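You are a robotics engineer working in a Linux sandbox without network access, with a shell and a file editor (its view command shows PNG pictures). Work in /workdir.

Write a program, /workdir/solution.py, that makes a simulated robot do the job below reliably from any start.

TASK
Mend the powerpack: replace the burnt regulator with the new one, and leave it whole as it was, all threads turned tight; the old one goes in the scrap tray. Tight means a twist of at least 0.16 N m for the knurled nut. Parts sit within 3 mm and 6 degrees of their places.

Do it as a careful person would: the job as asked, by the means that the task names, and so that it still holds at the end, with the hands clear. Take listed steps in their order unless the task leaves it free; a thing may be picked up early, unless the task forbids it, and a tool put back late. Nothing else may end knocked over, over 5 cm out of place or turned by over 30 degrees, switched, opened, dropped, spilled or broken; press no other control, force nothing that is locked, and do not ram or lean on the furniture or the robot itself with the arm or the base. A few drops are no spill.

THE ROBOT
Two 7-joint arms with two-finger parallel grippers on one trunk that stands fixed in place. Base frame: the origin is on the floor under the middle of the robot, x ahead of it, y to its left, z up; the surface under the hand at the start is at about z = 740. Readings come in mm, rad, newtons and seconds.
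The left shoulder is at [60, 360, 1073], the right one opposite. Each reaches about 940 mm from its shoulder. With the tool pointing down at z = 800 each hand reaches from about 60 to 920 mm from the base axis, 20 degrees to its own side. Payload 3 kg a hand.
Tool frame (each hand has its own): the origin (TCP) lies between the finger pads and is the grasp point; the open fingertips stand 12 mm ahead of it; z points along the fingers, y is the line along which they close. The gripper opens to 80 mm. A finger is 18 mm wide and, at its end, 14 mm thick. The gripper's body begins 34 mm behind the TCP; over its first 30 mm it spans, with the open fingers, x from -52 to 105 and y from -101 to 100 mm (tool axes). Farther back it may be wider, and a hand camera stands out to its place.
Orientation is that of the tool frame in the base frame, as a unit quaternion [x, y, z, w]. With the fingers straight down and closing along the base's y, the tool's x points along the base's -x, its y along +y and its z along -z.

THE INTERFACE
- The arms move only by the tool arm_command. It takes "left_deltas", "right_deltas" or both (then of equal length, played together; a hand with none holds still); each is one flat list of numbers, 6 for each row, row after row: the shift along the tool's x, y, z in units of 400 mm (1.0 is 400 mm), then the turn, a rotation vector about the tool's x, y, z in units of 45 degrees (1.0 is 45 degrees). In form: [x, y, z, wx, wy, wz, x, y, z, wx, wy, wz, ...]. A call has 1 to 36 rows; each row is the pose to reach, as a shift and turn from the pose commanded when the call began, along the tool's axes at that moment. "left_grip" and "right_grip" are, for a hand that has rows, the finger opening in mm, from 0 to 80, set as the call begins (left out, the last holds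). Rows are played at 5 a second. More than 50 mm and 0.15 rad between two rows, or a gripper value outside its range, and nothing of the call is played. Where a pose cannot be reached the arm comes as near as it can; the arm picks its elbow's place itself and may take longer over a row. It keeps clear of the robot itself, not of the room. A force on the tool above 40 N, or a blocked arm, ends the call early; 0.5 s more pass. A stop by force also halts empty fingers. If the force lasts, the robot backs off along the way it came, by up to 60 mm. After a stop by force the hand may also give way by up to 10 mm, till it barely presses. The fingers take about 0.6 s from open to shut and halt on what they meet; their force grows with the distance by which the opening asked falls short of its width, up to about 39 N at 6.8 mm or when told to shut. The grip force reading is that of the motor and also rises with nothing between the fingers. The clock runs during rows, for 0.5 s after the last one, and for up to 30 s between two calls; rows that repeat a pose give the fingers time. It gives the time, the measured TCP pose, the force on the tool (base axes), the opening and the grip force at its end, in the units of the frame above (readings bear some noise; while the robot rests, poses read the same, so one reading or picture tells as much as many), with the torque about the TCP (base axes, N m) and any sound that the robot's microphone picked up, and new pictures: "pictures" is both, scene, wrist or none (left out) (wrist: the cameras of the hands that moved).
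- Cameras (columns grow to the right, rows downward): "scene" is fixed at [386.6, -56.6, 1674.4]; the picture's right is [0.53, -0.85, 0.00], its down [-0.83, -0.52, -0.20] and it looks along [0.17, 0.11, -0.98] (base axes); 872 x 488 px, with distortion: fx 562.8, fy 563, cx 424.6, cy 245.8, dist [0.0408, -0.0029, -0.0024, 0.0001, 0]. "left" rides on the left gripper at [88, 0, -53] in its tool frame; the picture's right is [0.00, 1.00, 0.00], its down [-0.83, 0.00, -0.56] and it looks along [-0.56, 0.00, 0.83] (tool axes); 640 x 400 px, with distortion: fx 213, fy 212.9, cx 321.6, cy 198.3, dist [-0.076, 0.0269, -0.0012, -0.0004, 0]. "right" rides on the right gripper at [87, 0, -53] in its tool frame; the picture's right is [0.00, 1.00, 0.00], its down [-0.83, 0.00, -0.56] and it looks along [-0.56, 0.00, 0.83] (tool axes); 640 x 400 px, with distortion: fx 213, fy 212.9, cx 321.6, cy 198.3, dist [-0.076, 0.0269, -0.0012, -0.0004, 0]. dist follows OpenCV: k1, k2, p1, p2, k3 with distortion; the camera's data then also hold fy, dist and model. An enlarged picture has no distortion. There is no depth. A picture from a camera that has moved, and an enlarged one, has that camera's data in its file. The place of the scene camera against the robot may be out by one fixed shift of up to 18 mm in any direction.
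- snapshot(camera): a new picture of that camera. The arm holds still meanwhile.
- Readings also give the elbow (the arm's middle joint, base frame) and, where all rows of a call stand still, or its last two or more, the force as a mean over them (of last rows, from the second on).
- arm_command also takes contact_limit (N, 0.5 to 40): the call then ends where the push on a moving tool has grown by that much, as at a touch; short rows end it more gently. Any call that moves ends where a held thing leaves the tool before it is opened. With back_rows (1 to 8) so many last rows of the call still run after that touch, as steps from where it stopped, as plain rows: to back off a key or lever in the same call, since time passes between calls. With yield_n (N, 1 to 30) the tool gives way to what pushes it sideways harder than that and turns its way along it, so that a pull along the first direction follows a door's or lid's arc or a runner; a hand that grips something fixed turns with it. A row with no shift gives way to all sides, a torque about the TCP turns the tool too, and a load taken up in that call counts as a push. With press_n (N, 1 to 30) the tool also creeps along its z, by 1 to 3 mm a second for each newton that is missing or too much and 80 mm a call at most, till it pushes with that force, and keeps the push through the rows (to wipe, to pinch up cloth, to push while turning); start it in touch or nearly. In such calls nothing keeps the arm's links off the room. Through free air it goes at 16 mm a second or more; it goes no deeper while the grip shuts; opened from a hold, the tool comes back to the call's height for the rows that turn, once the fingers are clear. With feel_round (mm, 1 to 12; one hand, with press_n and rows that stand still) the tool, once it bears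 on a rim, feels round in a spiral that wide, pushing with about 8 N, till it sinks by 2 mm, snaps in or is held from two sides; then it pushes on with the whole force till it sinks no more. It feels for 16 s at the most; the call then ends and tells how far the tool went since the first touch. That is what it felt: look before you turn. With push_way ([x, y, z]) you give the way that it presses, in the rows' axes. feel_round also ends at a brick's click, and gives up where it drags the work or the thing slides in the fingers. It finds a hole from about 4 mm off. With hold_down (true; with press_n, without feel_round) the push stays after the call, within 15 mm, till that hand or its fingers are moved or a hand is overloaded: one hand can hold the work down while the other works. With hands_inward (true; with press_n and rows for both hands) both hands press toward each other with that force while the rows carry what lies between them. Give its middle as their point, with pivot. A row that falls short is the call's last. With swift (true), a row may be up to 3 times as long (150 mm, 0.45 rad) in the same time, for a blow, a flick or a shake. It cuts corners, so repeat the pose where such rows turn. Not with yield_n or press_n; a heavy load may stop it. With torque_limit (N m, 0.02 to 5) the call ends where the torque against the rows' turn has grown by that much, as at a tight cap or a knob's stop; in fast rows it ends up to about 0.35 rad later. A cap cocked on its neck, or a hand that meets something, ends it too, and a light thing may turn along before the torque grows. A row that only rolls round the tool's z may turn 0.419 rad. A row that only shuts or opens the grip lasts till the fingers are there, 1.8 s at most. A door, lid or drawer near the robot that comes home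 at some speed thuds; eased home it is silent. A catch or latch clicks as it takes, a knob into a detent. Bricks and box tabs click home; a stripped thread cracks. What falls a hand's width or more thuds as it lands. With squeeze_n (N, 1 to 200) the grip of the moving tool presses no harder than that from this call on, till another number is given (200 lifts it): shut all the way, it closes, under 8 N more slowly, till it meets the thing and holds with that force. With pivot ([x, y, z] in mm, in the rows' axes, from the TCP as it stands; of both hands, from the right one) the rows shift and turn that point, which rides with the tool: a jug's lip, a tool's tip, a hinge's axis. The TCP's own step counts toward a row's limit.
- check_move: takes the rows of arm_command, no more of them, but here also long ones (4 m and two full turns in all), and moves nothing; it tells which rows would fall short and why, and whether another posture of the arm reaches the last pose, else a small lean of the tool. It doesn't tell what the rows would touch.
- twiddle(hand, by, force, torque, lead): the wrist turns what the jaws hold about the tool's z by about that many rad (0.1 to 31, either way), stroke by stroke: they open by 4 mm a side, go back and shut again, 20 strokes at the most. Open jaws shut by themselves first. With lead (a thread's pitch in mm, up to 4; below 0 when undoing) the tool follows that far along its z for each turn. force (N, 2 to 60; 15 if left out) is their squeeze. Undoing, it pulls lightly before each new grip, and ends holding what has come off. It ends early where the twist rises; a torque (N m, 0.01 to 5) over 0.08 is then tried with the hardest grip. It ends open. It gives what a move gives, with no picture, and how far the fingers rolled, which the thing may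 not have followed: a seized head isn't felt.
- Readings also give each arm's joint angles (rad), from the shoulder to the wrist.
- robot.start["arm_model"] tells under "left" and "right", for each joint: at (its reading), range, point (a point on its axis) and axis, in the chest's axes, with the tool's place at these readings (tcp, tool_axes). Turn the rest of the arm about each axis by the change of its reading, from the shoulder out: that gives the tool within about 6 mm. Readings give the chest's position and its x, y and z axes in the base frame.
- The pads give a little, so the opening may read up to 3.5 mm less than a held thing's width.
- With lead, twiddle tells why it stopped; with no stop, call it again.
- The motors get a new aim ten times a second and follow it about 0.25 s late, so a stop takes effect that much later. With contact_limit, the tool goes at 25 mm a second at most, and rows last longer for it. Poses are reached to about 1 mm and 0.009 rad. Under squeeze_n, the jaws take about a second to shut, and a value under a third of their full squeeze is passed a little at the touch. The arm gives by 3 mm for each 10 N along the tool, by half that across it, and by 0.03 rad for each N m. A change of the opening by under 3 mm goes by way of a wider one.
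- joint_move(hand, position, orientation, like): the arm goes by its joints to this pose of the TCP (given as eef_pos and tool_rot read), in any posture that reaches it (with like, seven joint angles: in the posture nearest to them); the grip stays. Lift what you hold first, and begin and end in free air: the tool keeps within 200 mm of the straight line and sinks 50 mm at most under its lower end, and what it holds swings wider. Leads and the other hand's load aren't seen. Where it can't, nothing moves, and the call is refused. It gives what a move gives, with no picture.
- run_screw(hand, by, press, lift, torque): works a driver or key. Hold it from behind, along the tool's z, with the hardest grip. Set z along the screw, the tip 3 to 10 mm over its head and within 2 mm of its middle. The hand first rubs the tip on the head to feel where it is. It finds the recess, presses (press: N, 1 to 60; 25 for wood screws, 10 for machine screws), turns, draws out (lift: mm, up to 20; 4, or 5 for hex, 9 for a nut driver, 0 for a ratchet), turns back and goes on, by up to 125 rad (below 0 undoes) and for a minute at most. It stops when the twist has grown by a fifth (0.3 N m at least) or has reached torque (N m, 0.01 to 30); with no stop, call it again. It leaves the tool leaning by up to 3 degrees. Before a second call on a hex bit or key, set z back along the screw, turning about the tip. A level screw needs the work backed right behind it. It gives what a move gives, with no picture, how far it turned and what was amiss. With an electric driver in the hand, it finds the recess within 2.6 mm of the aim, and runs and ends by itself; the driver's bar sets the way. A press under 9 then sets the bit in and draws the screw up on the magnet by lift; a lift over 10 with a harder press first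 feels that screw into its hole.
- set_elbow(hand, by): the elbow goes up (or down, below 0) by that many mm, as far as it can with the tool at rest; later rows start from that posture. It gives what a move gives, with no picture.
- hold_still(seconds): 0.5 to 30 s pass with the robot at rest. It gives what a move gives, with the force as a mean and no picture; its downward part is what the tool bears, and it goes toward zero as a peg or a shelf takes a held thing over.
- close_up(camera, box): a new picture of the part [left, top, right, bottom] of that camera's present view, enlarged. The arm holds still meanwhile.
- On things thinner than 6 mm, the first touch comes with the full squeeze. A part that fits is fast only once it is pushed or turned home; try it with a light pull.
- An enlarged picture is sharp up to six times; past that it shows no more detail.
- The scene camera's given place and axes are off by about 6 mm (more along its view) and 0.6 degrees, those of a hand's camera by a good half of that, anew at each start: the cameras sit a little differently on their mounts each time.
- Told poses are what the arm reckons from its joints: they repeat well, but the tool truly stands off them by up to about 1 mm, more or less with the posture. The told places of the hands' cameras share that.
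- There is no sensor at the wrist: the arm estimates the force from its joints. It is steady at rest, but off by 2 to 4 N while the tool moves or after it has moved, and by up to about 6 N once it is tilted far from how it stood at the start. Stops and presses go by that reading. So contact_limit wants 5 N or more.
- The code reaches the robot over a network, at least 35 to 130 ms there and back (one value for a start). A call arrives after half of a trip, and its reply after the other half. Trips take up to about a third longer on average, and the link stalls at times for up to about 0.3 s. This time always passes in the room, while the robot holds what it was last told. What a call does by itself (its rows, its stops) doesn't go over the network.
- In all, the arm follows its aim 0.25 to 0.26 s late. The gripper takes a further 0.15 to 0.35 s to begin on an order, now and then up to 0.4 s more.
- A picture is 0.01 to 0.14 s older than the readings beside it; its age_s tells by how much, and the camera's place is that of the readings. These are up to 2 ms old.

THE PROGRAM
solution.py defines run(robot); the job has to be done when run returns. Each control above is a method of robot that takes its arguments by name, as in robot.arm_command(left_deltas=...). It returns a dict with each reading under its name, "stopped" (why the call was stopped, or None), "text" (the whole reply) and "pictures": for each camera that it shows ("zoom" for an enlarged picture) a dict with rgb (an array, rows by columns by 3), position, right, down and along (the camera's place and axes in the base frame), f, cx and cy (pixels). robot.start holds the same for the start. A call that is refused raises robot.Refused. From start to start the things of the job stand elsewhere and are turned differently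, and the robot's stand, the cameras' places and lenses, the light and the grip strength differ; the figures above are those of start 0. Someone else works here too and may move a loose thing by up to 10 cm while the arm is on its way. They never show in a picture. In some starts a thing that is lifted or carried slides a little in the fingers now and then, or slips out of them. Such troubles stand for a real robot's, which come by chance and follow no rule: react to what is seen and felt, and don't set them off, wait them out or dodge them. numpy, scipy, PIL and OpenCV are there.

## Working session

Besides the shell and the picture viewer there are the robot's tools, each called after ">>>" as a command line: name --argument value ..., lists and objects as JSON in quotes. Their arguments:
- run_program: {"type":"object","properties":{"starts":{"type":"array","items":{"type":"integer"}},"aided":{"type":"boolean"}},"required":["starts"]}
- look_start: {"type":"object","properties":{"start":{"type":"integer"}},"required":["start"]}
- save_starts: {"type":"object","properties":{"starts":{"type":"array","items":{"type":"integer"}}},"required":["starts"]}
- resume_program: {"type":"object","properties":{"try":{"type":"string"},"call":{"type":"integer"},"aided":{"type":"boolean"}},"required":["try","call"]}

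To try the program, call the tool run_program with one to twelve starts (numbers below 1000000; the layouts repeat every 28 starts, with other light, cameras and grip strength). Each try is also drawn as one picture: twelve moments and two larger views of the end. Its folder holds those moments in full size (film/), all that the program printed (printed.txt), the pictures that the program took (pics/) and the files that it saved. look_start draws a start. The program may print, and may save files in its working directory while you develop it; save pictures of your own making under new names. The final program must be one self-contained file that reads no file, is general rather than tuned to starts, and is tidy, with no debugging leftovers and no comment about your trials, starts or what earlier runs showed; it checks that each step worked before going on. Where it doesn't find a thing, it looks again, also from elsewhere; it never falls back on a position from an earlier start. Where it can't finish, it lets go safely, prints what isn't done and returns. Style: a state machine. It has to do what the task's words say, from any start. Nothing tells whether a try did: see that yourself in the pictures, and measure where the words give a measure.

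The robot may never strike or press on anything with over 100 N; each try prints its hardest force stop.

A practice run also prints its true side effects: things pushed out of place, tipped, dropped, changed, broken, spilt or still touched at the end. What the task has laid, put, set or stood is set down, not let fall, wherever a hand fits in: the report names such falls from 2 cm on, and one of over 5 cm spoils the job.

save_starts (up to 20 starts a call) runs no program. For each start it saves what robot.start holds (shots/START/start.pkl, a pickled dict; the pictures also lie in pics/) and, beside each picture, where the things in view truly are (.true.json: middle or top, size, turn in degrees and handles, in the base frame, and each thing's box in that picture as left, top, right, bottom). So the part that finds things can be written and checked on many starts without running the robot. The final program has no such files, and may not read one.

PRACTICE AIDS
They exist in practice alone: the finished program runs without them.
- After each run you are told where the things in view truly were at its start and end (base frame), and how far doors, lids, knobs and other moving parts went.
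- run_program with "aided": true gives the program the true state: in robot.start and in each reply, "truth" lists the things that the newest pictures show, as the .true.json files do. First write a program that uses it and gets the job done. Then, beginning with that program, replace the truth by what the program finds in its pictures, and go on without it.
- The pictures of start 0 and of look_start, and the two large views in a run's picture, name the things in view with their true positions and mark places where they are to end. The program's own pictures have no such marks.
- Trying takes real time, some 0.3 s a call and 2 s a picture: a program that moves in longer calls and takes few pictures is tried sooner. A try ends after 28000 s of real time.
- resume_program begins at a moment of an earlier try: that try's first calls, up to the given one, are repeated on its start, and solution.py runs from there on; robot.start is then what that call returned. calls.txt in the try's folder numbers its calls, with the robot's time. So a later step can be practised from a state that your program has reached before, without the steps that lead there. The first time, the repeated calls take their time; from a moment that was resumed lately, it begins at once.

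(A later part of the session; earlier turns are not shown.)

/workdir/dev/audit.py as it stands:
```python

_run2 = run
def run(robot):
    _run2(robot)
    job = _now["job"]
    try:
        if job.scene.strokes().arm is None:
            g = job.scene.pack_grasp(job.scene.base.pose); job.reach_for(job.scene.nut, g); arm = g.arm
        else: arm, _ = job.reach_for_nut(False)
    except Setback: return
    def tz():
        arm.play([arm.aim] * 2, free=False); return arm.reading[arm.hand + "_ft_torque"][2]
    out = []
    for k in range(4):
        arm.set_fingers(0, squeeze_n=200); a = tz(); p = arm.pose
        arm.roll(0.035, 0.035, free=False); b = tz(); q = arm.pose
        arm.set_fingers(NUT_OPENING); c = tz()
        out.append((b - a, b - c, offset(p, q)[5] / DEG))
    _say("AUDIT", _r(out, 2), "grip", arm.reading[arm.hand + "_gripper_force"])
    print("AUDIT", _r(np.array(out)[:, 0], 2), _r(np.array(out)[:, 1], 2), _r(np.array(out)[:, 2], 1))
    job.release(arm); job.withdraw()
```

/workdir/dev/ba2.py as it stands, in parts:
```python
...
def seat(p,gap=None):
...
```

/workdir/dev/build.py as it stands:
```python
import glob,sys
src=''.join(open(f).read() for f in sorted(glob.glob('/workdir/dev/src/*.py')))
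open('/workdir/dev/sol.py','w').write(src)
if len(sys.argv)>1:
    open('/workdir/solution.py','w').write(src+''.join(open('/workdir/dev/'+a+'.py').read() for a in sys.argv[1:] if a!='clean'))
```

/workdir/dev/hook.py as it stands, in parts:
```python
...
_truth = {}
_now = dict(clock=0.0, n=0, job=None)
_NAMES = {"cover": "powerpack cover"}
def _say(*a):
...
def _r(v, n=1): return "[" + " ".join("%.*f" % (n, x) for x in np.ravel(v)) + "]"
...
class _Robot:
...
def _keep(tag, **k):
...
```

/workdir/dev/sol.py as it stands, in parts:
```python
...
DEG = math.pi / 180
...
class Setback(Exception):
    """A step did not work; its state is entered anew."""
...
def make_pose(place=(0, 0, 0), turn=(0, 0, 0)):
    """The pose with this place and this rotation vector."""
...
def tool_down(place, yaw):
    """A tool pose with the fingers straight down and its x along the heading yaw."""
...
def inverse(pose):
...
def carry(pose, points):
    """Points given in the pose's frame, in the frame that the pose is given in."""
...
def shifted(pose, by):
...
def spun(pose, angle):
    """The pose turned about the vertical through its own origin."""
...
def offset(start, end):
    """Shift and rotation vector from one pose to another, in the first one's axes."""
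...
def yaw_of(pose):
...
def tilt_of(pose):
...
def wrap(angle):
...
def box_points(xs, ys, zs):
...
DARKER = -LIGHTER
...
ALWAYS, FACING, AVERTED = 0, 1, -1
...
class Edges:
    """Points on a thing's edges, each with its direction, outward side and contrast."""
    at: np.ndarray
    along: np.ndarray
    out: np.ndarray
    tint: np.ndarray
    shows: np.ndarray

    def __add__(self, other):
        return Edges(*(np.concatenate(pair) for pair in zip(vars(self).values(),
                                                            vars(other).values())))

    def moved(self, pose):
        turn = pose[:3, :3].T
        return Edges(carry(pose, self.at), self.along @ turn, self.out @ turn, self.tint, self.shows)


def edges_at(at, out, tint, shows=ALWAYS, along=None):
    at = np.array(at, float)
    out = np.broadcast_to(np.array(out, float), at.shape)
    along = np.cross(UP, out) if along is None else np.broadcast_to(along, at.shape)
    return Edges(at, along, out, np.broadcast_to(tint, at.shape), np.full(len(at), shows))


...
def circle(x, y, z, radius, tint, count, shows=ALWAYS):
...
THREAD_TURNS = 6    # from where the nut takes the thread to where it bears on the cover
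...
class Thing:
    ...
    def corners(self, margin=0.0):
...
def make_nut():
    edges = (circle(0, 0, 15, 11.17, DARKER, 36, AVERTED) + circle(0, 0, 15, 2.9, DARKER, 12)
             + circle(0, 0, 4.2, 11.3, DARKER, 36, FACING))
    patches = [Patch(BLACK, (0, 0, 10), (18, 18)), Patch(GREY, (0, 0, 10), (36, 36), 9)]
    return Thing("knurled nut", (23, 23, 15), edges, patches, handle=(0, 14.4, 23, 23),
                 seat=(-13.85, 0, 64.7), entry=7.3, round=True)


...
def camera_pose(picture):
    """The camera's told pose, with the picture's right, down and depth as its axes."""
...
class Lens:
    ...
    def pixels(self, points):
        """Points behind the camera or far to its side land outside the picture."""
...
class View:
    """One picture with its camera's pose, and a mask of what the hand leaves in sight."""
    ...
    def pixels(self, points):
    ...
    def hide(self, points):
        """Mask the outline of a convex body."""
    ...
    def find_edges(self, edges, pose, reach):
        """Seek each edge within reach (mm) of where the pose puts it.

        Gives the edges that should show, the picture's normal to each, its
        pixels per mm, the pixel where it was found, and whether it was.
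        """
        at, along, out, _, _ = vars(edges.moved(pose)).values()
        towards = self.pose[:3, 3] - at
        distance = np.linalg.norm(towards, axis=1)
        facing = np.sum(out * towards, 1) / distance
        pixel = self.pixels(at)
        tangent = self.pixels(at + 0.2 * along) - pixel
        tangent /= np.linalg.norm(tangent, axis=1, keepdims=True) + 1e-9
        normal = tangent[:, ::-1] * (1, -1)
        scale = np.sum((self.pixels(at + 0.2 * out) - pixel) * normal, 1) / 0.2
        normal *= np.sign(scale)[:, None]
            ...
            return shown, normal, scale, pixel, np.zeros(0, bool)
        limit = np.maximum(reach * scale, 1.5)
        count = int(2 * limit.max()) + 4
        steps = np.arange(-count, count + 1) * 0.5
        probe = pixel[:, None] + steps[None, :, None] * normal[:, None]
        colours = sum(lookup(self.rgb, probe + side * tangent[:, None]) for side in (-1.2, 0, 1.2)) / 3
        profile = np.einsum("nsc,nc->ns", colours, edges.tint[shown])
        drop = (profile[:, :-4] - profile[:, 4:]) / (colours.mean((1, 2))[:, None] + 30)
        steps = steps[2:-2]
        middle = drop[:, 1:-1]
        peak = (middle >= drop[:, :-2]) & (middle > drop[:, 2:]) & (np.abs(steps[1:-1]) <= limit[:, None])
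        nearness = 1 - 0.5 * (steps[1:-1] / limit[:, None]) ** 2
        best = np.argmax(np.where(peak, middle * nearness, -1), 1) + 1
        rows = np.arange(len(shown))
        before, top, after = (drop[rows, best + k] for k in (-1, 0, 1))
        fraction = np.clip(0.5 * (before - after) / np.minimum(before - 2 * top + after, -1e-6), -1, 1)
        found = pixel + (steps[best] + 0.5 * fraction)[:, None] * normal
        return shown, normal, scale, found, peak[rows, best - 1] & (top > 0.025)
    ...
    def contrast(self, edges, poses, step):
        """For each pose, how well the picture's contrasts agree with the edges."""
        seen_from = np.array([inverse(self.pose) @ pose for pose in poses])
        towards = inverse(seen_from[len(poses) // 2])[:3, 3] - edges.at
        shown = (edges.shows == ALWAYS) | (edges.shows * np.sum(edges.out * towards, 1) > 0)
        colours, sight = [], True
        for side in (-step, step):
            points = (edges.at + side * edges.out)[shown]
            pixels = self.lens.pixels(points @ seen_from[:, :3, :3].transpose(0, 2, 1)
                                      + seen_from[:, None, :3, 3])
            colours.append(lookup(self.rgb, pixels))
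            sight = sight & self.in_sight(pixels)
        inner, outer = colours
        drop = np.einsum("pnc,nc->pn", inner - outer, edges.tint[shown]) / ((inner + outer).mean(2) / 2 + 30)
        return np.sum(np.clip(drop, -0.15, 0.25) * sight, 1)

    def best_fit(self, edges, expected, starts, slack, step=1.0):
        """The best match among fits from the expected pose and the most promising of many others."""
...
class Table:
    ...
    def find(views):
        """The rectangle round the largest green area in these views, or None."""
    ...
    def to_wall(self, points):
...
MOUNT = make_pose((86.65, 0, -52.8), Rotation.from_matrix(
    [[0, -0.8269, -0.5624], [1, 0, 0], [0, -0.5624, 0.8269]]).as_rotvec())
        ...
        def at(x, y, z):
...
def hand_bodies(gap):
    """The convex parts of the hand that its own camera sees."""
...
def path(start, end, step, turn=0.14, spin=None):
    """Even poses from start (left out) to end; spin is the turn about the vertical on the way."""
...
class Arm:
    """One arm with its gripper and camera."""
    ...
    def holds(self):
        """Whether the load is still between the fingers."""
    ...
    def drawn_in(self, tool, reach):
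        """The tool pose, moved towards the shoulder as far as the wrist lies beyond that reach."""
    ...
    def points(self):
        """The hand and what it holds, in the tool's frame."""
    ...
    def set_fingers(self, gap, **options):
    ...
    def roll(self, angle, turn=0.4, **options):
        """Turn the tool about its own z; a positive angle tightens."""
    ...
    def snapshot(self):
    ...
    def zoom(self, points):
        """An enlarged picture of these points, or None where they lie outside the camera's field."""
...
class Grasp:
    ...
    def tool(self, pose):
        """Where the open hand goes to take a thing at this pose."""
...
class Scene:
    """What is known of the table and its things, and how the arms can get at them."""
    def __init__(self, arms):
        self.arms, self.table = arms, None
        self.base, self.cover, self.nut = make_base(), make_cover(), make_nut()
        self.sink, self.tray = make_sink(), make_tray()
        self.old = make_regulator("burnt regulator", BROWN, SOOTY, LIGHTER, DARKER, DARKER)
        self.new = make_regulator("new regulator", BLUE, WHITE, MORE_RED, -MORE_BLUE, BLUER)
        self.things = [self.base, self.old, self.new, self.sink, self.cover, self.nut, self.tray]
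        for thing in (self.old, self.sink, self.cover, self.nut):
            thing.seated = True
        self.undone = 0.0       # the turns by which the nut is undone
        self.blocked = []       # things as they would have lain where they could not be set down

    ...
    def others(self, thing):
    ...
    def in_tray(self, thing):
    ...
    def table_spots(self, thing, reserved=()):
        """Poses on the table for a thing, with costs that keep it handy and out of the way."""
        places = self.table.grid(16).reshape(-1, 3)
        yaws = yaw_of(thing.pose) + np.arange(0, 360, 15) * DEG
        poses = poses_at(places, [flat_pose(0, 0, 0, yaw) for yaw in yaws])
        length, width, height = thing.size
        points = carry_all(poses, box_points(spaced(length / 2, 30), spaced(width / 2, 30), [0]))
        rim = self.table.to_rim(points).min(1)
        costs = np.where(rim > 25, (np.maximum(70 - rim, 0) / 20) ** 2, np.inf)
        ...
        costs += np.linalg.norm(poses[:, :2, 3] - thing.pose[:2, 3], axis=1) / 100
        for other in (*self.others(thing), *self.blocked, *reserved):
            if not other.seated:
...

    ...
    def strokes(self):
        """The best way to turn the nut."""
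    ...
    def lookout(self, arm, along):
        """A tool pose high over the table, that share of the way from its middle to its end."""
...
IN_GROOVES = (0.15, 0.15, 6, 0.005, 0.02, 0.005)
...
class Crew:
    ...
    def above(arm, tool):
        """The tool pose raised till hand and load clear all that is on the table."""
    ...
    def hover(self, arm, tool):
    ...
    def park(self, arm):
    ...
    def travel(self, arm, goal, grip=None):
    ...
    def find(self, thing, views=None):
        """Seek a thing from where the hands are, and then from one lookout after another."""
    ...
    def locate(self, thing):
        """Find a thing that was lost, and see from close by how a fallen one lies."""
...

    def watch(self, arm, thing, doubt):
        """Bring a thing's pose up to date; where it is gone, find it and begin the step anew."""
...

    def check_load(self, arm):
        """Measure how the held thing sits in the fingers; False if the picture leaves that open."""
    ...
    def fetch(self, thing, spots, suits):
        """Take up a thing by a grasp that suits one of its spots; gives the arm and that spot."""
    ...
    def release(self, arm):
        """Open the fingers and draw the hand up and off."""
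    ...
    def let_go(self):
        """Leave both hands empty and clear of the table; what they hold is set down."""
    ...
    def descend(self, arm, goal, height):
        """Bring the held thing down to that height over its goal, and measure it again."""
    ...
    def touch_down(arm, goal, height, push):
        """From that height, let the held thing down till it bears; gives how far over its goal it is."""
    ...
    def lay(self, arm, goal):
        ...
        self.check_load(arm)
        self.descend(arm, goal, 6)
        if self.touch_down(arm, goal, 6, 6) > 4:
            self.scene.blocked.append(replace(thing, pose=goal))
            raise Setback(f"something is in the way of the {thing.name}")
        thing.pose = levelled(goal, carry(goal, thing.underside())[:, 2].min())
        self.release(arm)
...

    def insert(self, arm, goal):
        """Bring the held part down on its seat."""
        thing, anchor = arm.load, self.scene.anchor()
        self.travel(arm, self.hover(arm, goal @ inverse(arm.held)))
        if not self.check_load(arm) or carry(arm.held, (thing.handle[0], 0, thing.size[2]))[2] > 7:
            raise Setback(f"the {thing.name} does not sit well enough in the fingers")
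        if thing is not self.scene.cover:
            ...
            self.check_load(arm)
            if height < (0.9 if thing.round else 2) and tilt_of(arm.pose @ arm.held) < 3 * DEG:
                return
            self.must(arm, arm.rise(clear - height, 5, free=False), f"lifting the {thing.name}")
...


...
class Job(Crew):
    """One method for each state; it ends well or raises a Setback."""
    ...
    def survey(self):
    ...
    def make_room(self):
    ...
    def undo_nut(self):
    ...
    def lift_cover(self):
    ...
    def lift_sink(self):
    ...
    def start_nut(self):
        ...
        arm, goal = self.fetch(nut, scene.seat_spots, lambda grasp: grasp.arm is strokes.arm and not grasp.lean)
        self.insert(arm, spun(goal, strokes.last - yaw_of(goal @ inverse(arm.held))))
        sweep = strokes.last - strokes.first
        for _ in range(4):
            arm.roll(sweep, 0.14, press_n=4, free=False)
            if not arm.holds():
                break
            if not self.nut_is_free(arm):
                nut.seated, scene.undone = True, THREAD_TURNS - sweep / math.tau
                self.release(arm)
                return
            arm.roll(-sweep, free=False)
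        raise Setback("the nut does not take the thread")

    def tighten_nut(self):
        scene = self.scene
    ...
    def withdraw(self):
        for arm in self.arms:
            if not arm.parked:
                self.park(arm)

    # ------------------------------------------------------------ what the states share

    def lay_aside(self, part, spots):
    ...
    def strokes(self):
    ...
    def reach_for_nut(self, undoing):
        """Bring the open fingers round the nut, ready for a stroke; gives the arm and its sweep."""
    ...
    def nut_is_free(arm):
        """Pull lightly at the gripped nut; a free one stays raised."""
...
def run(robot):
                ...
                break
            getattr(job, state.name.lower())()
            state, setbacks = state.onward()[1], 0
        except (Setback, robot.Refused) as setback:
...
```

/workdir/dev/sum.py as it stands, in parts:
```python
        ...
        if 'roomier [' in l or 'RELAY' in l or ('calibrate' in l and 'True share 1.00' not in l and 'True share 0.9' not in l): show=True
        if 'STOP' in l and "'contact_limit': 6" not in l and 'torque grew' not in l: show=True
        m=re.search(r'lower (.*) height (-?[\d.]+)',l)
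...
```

```bash
cd /workdir && awk '/START_NUT/{f=1} /TIGHTEN/{f=0} f' runs/021_start11/log.txt | cut -c1-160 | sed "s/'left_grip'/g/; s/'contact_limit'/cl/" | grep -E "lower|glance|SETBACK|plan|load" | head -50; ls runs/021_start23/*.pkl
```

```text
 329.6 #247 plan knurled nut left turn 0 lean 0 skew 0 cost 0  [647 18 810]
 331.5 #249 glance cover share 1.00/140  step [-0.2 0.2 0.1] 0.1 ERR [-0.3 -0.6 -0.2] yaw 0.1 tilt 0.1/0  
 333.6 #251 glance knurled nut share 0.96/46  step [0.1 0.1 0.0] 0.0 ERR [-0.9 0.3 0.2] yaw 0.0 tilt 0.0/0  
 335.2 #253 glance knurled nut share 0.85/46  step [-0.2 0.0 -0.1] -0.0 ERR [-1.1 0.3 0.1] yaw 0.0 tilt 0.0/0  
 340.9 #258 load knurled nut share 0.67/39 step [0.1 0.1 -2.0] [-0.0 -0.6 0.0] ERR [-1.6 -0.2 1.2] yaw 0.0 tilt 0.6/0
 342.9 #260 load knurled nut share 0.74/39 step [-0.0 0.0 0.0] [-0.0 -0.0 -0.0] ERR [-1.2 0.2 0.5] yaw 0.0 tilt 0.1/1
 342.9 #261 glance cover share 1.00/140  step [-0.3 -0.0 0.2] -0.1 ERR [-0.7 -0.6 0.0] yaw -0.0 tilt 0.2/0 load 
 346.3 #263 load knurled nut share 0.74/39 step [-0.0 0.0 0.0] [-0.0 0.0 0.0] ERR [-1.9 0.3 0.8] yaw 0.0 tilt 0.1/1
 349.1 #264 lower knurled nut height 1.1 off [1.3 -0.7 1.1 0.0 -0.1 0.1]
 349.1 #265 load knurled nut share 0.75/40 step [0.1 -0.0 -0.0] [-0.0 -0.6 -0.0] ERR [-1.9 0.8 0.8] yaw 0.0 tilt 0.6/0
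 350.4 #267 load knurled nut share 0.70/40 step [-0.1 -0.0 0.0] [-0.1 0.2 0.0] ERR [-1.8 0.8 0.8] yaw 0.0 tilt 0.4/0
 353.2 #268 lower knurled nut height 1.7 off [-2.6 1.0 1.7 0.0 0.1 -0.3]
 353.2 #269 load knurled nut share 0.70/40 step [0.2 0.0 -0.0] [0.0 -0.8 -0.0] ERR [-1.9 0.2 0.4] yaw 0.0 tilt 0.6/0
 354.2 #271 load knurled nut share 0.70/40 step [0.0 0.0 -0.0] [0.0 -0.0 -0.0] ERR [-1.5 0.9 0.5] yaw 0.0 tilt 0.7/0
 356.0 #272 lower knurled nut height 1.3 off [1.0 -0.0 1.3 0.1 -0.3 0.1]
 356.0 #273 load knurled nut share 0.72/40 step [0.0 0.0 0.5] [0.0 -0.1 -0.0] ERR [-1.4 0.3 0.4] yaw 0.0 tilt 0.3/0
 357.2 #275 load knurled nut share 0.72/40 step [-0.1 -0.0 0.0] [-0.0 0.3 0.0] ERR [-0.9 0.4 0.7] yaw 0.0 tilt 0.6/1
 360.4 #276 lower knurled nut height 1.0 off [-0.3 0.6 1.0 -0.2 0.4 0.1]
 360.4 #277 load knurled nut share 0.70/40 step [0.1 -0.0 0.3] [-0.1 -0.6 0.0] ERR [-0.9 0.4 0.4] yaw 0.0 tilt 0.2/0
 361.6 #279 load knurled nut share 0.72/40 step [-0.0 -0.0 0.0] [-0.1 0.1 0.0] ERR [-1.4 0.3 0.5] yaw 0.0 tilt 0.2/0
 364.4 #280 lower knurled nut height 1.4 off [-0.9 -1.1 1.4 -0.1 -0.0 0.2]
 364.4 #281 load knurled nut share 0.70/40 step [-0.0 -0.0 0.0] [-0.0 -0.0 0.0] ERR [-1.0 0.5 0.1] yaw 0.0 tilt 0.1/0
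 365.5 #283 load knurled nut share 0.46/41 step [0.0 0.0 0.0] [0.0 0.0 0.0] ERR [0.8 -0.9 2.4] yaw 0.0 tilt 0.2/6
 368.0 #284 lower knurled nut height 1.1 off [0.6 0.3 1.1 -0.0 -0.2 -0.3]
 368.0 #285 load knurled nut share 0.70/40 step [0.0 -0.0 0.9] [-0.1 0.0 0.0] ERR [-0.7 -0.4 -0.2] yaw 0.0 tilt 0.0/0
 369.2 #287 load knurled nut share 0.72/40 step [-0.0 0.0 0.0] [-0.0 0.1 0.0] ERR [-0.3 -0.2 0.3] yaw 0.0 tilt 0.1/0
 369.2 #287 !!!!! SETBACK the knurled nut does not go on its seat
 372.0 #290 load knurled nut share 0.65/40 step [-0.0 -0.0 0.0] [-0.0 0.1 0.0] ERR [-0.2 -0.5 0.0] yaw 0.0 tilt 0.3/0
 376.4 #292 load knurled nut share 0.68/40 step [0.0 0.0 -0.0] [-0.0 -0.1 0.0] ERR [-0.9 -0.1 0.4] yaw 0.0 tilt 0.1/0
 379.0 #293 lower knurled nut height 0.1 off [-0.6 0.4 0.1 0.0 0.1 -0.2]
 382.7 #297 glance knurled nut share 0.91/46  step [-1.0 0.2 0.1] -0.0 ERR [-0.7 -0.5 0.1] yaw 0.0 tilt 0.0/0  
 382.7 #297 plan knurled nut left turn 0 lean 0 skew 0 cost 0  [647 19 811]
 384.8 #299 glance cover share 1.00/140  step [-1.9 -0.6 0.0] 0.0 ERR [-1.3 -1.2 -0.2] yaw 0.1 tilt 0.2/0  
 386.9 #301 glance knurled nut share 0.93/46  step [-0.3 -0.4 0.1] 0.0 ERR [-1.0 -0.9 0.3] yaw 0.0 tilt 0.0/0  
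 388.5 #303 glance knurled nut share 0.85/46  step [0.1 -0.0 -0.2] -0.0 ERR [-0.9 -0.9 0.1] yaw 0.0 tilt 0.0/0  
 394.2 #308 load knurled nut share 0.68/40 step [0.1 0.1 -1.2] [0.0 -0.5 -0.0] ERR [-1.4 0.2 0.8] yaw 0.0 tilt 0.6/0
 396.2 #310 load knurled nut share 0.72/39 step [-0.1 0.0 -0.0] [-0.0 0.1 0.0] ERR [-2.0 0.1 1.4] yaw 0.0 tilt 0.3/1
 396.2 #311 glance cover share 1.00/140  step [-0.0 0.8 -0.1] -0.0 ERR [-1.3 -0.4 -0.2] yaw 0.1 tilt 0.2/0 load 
 399.6 #313 load knurled nut share 0.75/40 step [-0.0 -0.0 0.0] [-0.0 0.0 0.0] ERR [-1.5 -0.0 1.1] yaw 0.0 tilt 0.3/1
 402.1 #314 lower knurled nut height 0.8 off [0.4 -1.1 0.8 -0.0 0.1 0.2]
 402.1 #315 load knurled nut share 0.78/40 step [0.1 0.0 -0.0] [-0.0 -0.4 0.0] ERR [-0.9 0.1 0.6] yaw 0.0 tilt 0.3/0
runs/021_start23/ld_280.pkl
runs/021_start23/ld_302.pkl
runs/021_start23/ld_324.pkl
runs/021_start23/ld_342.pkl
runs/021_start23/ld_364.pkl
runs/021_start23/ld_367.pkl
runs/021_start23/ld_369.pkl
```

```bash
cd /workdir && for d in runs/02[01]_start*; do echo -n "$(grep -c press_n $d/log.txt) "; done; echo; cat > dev/showld.py <<'EOF'
import sys; sys.path.insert(0,'/workdir/dev')
import pickle
from sol import *
ims=[]
for f in sys.argv[1:]:
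    d=pickle.load(open(f,'rb')); p=d['pic']; tool=camera_pose(p)@inverse(MOUNT)
    v=View(p,tool@d['mount'],tool)
    for b in hand_bodies(d['gap']): v.hide(carry(tool,b))
    th={t.name:t for t in Scene([]).things}[d['thing']]
    pose=tool@d['held'] if 'held' in d else d['pose']
    img=p['rgb'][...,::-1].copy()
    sh,n,sc,fo,good=v.find_edges(th.edges,pose,0.7)
    px=v.pixels(carry(pose,th.edges.at[sh]))
    for a,b,g in zip(px,fo,good):
        cv2.circle(img,tuple(a.round().astype(int)),2,(0,255,0) if g else (0,0,255),-1)
    ims.append(cv2.resize(img,(640,400)))
while len(ims)%2: ims.append(ims[0]*0)
cv2.imwrite('/workdir/view/m.png',np.vstack([np.hstack(ims[k:k+2]) for k in range(0,len(ims),2)]))
EOF
python3 dev/showld.py runs/021_start23/ld_280.pkl runs/021_start17/ld_258.pkl runs/020_start2/ld_092.pkl runs/020_start20/ld_106.pkl
```

```text
1 1 1 1 1 1 1 1 1 1 1 1 1 0 1 1 1 1 1 1 1 1 1 1 
```

View /workdir/view/m.png

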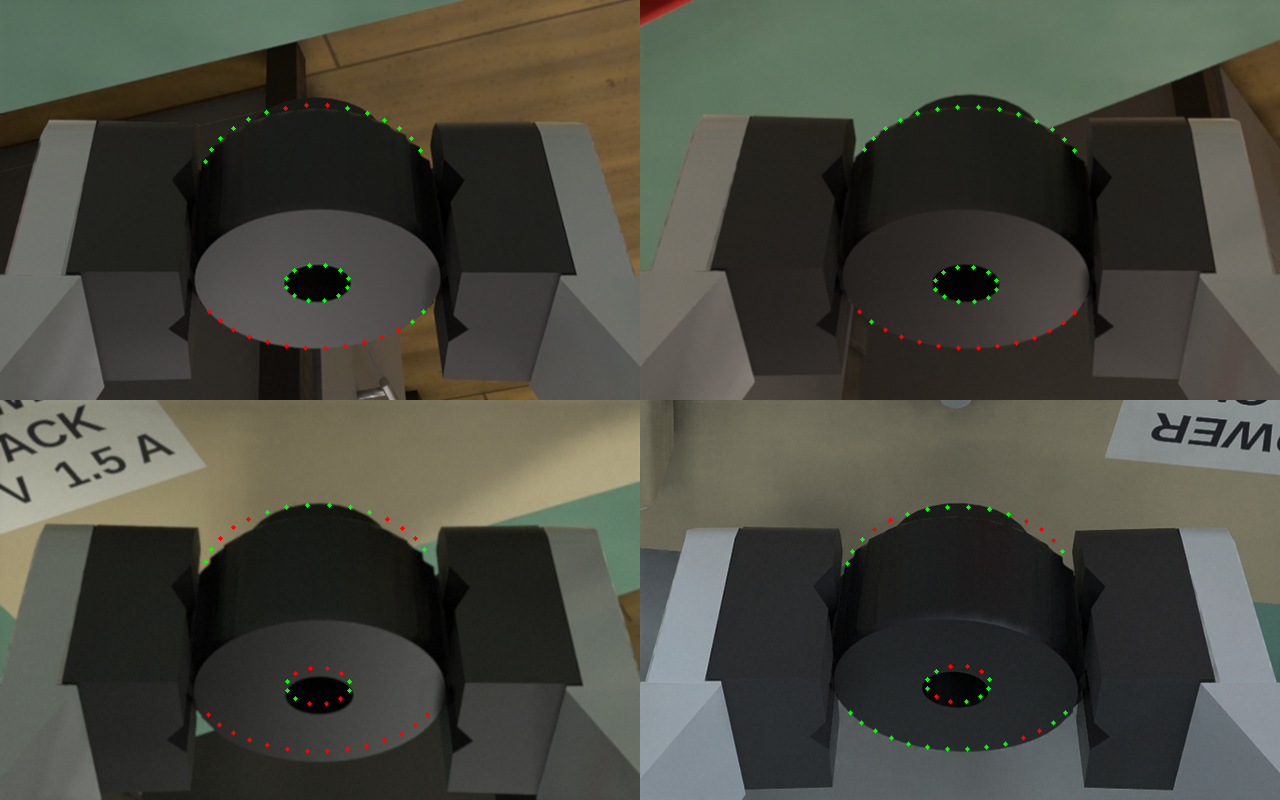

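```bash
cd /workdir && python3 - <<'EOF'
def sub(path, old, new):
    s=open(path).read()
    assert s.count(old)==1, (path, old, s.count(old))
    open(path,'w').write(s.replace(old,new))
# edges of either sign
sub('dev/src/20_edges.py','''    shows: np.ndarray

''','''    shows: np.ndarray
    signed: np.ndarray      # False where the contrast may go either way

''')
sub('dev/src/20_edges.py','''        return Edges(carry(pose, self.at), self.along @ turn, self.out @ turn, self.tint, self.shows)
''','''        return replace(self, at=carry(pose, self.at), along=self.along @ turn, out=self.out @ turn)

    def either_way(self):
        return replace(self, signed=np.zeros_like(self.signed))
''')
sub('dev/src/20_edges.py','''    return Edges(at, along, out, np.broadcast_to(tint, at.shape), np.full(len(at), shows))''',
'''    count = len(at)
    return Edges(at, along, out, np.tile(tint, (count, 1)), np.full(count, shows), np.ones(count, bool))''')
sub('dev/src/30_view.py','''        at, along, out, _, _ = vars(edges.moved(pose)).values()
''','''        edges = edges.moved(pose)
        at, along, out = edges.at, edges.along, edges.out
''')
sub('dev/src/30_view.py','''        steps = steps[2:-2]
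''','''        drop, steps = np.where(edges.signed[shown, None], drop, np.abs(drop)), steps[2:-2]
''')
sub('dev/src/30_view.py','''        return np.sum(np.clip(drop, -0.15, 0.25) * sight, 1)''','''        return np.sum(np.clip(np.where(edges.signed[shown], drop, np.abs(drop)), -0.15, 0.25) * sight, 1)''')
sub('dev/src/25_things.py','circle(0, 0, 15, 11.17, DARKER, 36, AVERTED) + circle','circle(0, 0, 15, 11.17, DARKER, 36, AVERTED).either_way() + circle')
# insertion judged by a test of its own
sub('dev/src/60_crew.py','''    def insert(self, arm, goal):
        """Bring the held part down on its seat."""''','''    def insert(self, arm, goal, caught=lambda: True):
        """Bring the held part down on its seat; caught is a further test that it is there."""''')
sub('dev/src/60_crew.py','''        if not self.check_load(arm) or carry(arm.held, (thing.handle[0], 0, thing.size[2]))[2] > 7:
''','''        known = self.check_load(arm) or thing.round
        if not known or carry(arm.held, (thing.handle[0], 0, thing.size[2]))[2] > 7:
''')
sub('dev/src/60_crew.py','''            if height < (0.9 if thing.round else 2) and tilt_of(arm.pose @ arm.held) < 3 * DEG:
''','''            if height < 2 and tilt_of(arm.pose @ arm.held) < 3 * DEG and caught():
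''')
sub('dev/src/70_job.py','''        self.insert(arm, spun(goal, strokes.last - yaw_of(goal @ inverse(arm.held))))
        sweep = strokes.last - strokes.first
        for _ in range(4):
            arm.roll(sweep, 0.14, press_n=4, free=False)
            if not arm.holds():
                break
            if not self.nut_is_free(arm):
                nut.seated, scene.undone = True, THREAD_TURNS - sweep / math.tau
                self.release(arm)
                return
            arm.roll(-sweep, free=False)
        raise Setback("the nut does not take the thread")
''','''        sweep = strokes.last - strokes.first

        def takes_thread():
            arm.roll(sweep, 0.14, press_n=4, free=False)
            if arm.holds() and not self.nut_is_free(arm):
                return True
            arm.roll(-sweep, free=False)
            return False

        self.insert(arm, spun(goal, strokes.last - yaw_of(goal @ inverse(arm.held))), takes_thread)
        nut.seated, scene.undone = True, THREAD_TURNS - sweep / math.tau
        self.release(arm)
''')
# blocked spots and the review
sub('dev/src/60_crew.py','''        self.descend(arm, goal, 6)
        if self.touch_down(arm, goal, 6, 6) > 4:
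            self.scene.blocked.append(replace(thing, pose=goal))
            raise Setback(f"something is in the way of the {thing.name}")
''','''        self.scene.tried.append(replace(thing, pose=goal))
        self.descend(arm, goal, 6)
        if self.touch_down(arm, goal, 6, 6) > 4:
            raise Setback(f"something is in the way of the {thing.name}")
        self.scene.tried.clear()
''')
sub('dev/src/50_plan.py','self.blocked = []       # things as they would have lain where they could not be set down','self.tried = []         # the held thing, wherever it could not be set down')
sub('dev/src/50_plan.py','*self.blocked,','*self.tried,')
sub('dev/src/60_crew.py','''    def watch(self, arm''','''    def review(self):
        """See anew where the loose things lie."""
        scene = self.scene
        for thing in scene.others(scene.base):
            if not (thing.seated or thing.fallen or thing is scene.old and scene.in_tray(thing)):
                self.find(thing)

    def watch(self, arm''')
sub('dev/src/70_job.py','''            getattr(job, state.name.lower())()
''','''            if setbacks >= 2:
                job.review()
            getattr(job, state.name.lower())()
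''')
sub('dev/src/70_job.py','''            if not arm.parked:
                self.park(arm)

''','''            if self.scene.table and not arm.parked:
                self.park(arm)

''')
open('dev/audit.py','w').write('''

_run2 = run
def run(robot):
    _run2(robot)
    job = _now["job"]
    if not job.scene.nut.seated: return
    try:
        if job.scene.strokes().arm is None: return
        arm, _ = job.reach_for_nut(False)
    except Setback: return
    def yaw():
        arm.zoom(carry(job.scene.nut.pose, job.scene.nut.corners(10))); return _truth["knurled nut"]["yaw"]
    arm.set_fingers(0, squeeze_n=200); y0 = yaw(); p = arm.pose; t0 = arm.reading[arm.hand + "_ft_torque"][2]; out = []; g = arm.reading[arm.hand + "_gripper_force"]
    for k in range(5):
        arm.roll(8 * DEG, 0.04, free=False); t = arm.reading[arm.hand + "_ft_torque"][2]; q = arm.pose
        out.append("%.0f/%.0f:%.2f%s" % (offset(p, q)[5] / DEG, wrap((y0 - yaw()) * DEG) / DEG, t - t0, " CRACK" if "crack" in arm.reading["text"] else ""))
    print("AUDIT grip", g, " ".join(out))
    job.release(arm); job.withdraw()
''')
EOF
python3 dev/build.py hook audit && python3 -c "import solution" && python3 - <<'EOF'
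import sys,glob,pickle; sys.path.insert(0,'/workdir/dev')
from sol import *
for f in sorted(glob.glob('/workdir/runs/02[01]_*/ld_*.pkl')):
    d=pickle.load(open(f,'rb')); p=d['pic']; tool=camera_pose(p)@inverse(MOUNT)
    v=View(p,tool@d['mount'],tool)
    for b in hand_bodies(d['gap']): v.hide(carry(tool,b))
    th={t.name:t for t in Scene([]).things}[d['thing']]
    if not th.round: continue
    starts=[tool@make_pose((0,0,z)) for z in np.arange(-6,15,1.5)]
    o=[]
    for sl in (IN_GROOVES,(0.4,0.15,6,0.005,0.06,0.005)):
        fit=v.best_fit(th.edges.moved(d['held']),tool,starts,sl); o.append('%.2f %s'%(fit.share,np.round(offset(tool,fit.pose)*[1,1,1,57,57,57],1)[[0,2,4]]))
    print(f[14:],*o, d['truth']['knurled nut']['tilt'])
EOF
```

```text
020_start2/ld_092.pkl 0.70 [ 0.  -0.9 -0.5] 0.70 [ 0.1 -0.9 -0.5] 0
020_start2/ld_285.pkl 0.85 [ 0.   0.1 -1.1] 0.83 [ 0.1  0.1 -1.3] 1
020_start20/ld_106.pkl 0.53 [-0.  -0.6  0.8] 0.53 [-0.3 -0.5  1.6] 3
020_start20/ld_108.pkl 0.50 [-0.  -0.   0.4] 0.55 [-0.2  0.1  0.9] 3
020_start20/ld_110.pkl 0.50 [0.  0.  0.1] 0.47 [ 0.  -0.   0.4] 3
020_start3/ld_245.pkl 0.88 [ 0.1  0.  -0.4] 0.90 [ 0.3 -0.1 -0.5] 1
020_start6/ld_261.pkl 0.77 [-0.   0.  -0.2] 0.77 [-0.3  0.2 -0.3] 1
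021_start11/ld_283.pkl 0.46 [-0.   1.3 -1.8] 0.74 [ 0.2  1.8 -5.4] 6
021_start17/ld_092.pkl 0.83 [-0.  -0.4  0. ] 0.78 [-0.2 -0.4  0.1] 0
021_start17/ld_258.pkl 0.80 [ 0.   0.  -0.3] 0.80 [ 0.1  0.  -0.6] 0
021_start17/ld_280.pkl 0.88 [ 0.   0.  -0.3] 0.86 [ 0.1 -0.  -0.3] 0
021_start23/ld_280.pkl 0.71 [ 0.  -0.1 -0. ] 0.73 [ 0.1 -0.1 -0. ] 1
021_start23/ld_302.pkl 0.78 [ 0.   0.1 -0.6] 0.76 [ 0.   0.1 -0.7] 0
021_start23/ld_324.pkl 0.73 [-0.   0.  -0.4] 0.73 [-0.2  0.1 -0.5] 0
021_start23/ld_342.pkl 0.71 [ 0. -0.  0.] 0.71 [ 0.1 -0.1  0.1] 0
021_start23/ld_364.pkl 0.80 [-0.   0.1 -0.7] 0.80 [-0.1  0.2 -0.8] 0
021_start23/ld_367.pkl 0.83 [-0.   0.   0.2] 0.83 [-0.2  0.1  0.1] 0
021_start23/ld_369.pkl 0.83 [-0.  -0.3  0. ] 0.80 [-0.1 -0.2 -0. ] 0
```

```bash
cd /workdir && python3 - <<'EOF'
import json,glob
t=json.load(open(glob.glob('/workdir/shots/0/pics/*scene*.true.json')[0]))
print(json.dumps(t)[:1500])
EOF
cat > dev/drops.py <<'EOF'


import random as _random
_drop = dict(rows=None)
_play = Arm.play
def _play2(self, poses, grip=None, free=True, **o):
    if self.load and _drop["rows"] is not None and grip is None:
        k = _drop["rows"]
        if k < len(poses):
            _drop["rows"] = None
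            if k: _play(self, poses[:k], None, free, **o)
            _say("DROP", self.load.name, "foot at", _r((self.pose @ self.held)[:3, 3]))
            _play(self, poses[k:k + 4], round(self.gap + 3.6), free, **o)
            _play(self, [self.aim] * 3, 0, False)
            return False
        _drop["rows"] -= len(poses)
    return _play(self, poses, grip, free, **o)
Arm.play = _play2

def _record(job, arm, part, tag):
    t = _truth[_NAMES.get(part.name, part.name)]
    k = dict(thing=part.name, mount=arm.mount, gap=arm.gap, table=(job.scene.table.pose, job.scene.table.half), poses={x.name: (x.pose, x.seated, x.lost) for x in job.scene.things})
    arm.snapshot(); wide = _now["pic"]; t = _truth[_NAMES.get(part.name, part.name)]
    r = 22 if part.round else max(part.size) / 2 + 14
    if arm.zoom(box_points((-r, r), (-r, r), (-15, 15)) + t["centre"]) is not None: _keep("fall_" + tag, wide=wide, **k)

def _drops(job, part, spots, times):
    scene = job.scene
    for _ in range(times):
        try:
            job.locate(part)
            _drop["rows"] = _random.randint(3, 20)
            arm, goal = job.fetch(part, spots, is_upright if part is not scene.old else lambda g: True)
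            job.travel(arm, job.hover(arm, goal @ inverse(arm.held)))
            _drop["rows"] = 1; job.descend(arm, goal, 30)
        except Setback: pass
        _drop["rows"] = None
        try:
            job.let_go(); arm = next(a for a in job.arms if not a.parked)
            job.robot.snapshot(camera="scene"); arm.snapshot()
            t = _truth[_NAMES.get(part.name, part.name)]
            _record(job, arm, part, part.name[:3])
            job.travel(arm, scene.lookout(arm, 0)); _record(job, arm, part, part.name[:3])
            t = _truth[_NAMES.get(part.name, part.name)]
            _say("FELL", part.name, t); print("FELL", part.name[:7], "tilt", t["tilt"], "z", t["foot_top_z"])
            if t["tilt"] > 6:
                if t["centre"][2] > 730:
                    x, y, _ = arm.shoulder - t["centre"]
                    for turn in (-50, 50):
                        tool = tool_down(np.add(t["centre"], (0, 0, 100)), math.atan2(y, x) + turn * DEG)
                        tool = arm.drawn_in(tool, 690); tool = shifted(tool, scene.table.pose[:3, 1] * min(scene.table.to_wall(carry(tool, arm.points())).min() - 20, 0))
                        job.travel(arm, job.above(arm, tool), 60); _record(job, arm, part, part.name[:3])
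                job.locate(part)
        except Setback as e:
            print("LOST", part.name, e); return False
    return True

def run(robot):
    global _log
    _log = open("log.txt", "w"); _now["t0"] = _time.time(); _random.seed(str(robot.start["left_eef_pos"]))
    job = Job(_Robot(robot)); scene = job.scene
    try:
        job.survey(); job.make_room(); job.undo_nut()
        if _drops(job, scene.nut, scene.seat_spots, 4): job.lay_aside(scene.nut, scene.nut_spots)
        job.lift_cover(); job.lift_sink()
        _drops(job, scene.old, scene.tray_spots, 3)
        _drops(job, scene.new, scene.seat_spots, 3)
        _drops(job, scene.sink, scene.seat_spots, 3)
        _drops(job, scene.cover, scene.seat_spots, 2)
    except Setback as e: print("END", e)
    _say("END")
EOF
python3 dev/build.py hook drops && python3 -c "import solution"
```

```text
{"time_s": 0.0, "things": [{"name": "powerpack base", "centre": [741.0, -23.0, 776.0], "size": [164.0, 88.0, 72.0], "yaw": -160.0, "tilt": 0, "foot_top_z": [740.0, 812.0], "box": [497, 126, 548, 223]}, {"name": "new regulator", "centre": [471.0, 40.0, 748.0], "size": [52.0, 34.0, 16.0], "yaw": -61.0, "tilt": 0, "foot_top_z": [740.0, 756.0], "box": [395, 273, 429, 297]}, {"name": "powerpack cover", "centre": [741.0, -23.0, 785.0], "size": [164.0, 88.0, 66.0], "yaw": -160.0, "tilt": 0, "foot_top_z": [752.0, 818.0], "box": [497, 108, 572, 222]}, {"name": "knurled nut", "centre": [755.0, -18.0, 812.0], "size": [24.0, 24.0, 15.0], "yaw": -160.0, "tilt": 0, "foot_top_z": [805.0, 820.0], "box": [532, 141, 548, 157]}, {"name": "scrap", "top": [639.0, 126.0, 744.0], "size": [124.0, 94.0], "yaw": -7.0}, {"name": "scrap tray", "centre": [639.0, 126.0, 752.0], "size": [130.0, 100.0, 25.0], "yaw": -7.0, "tilt": 0, "foot_top_z":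 [740.0, 765.0], "box": [377, 128, 470, 221]}]}
```

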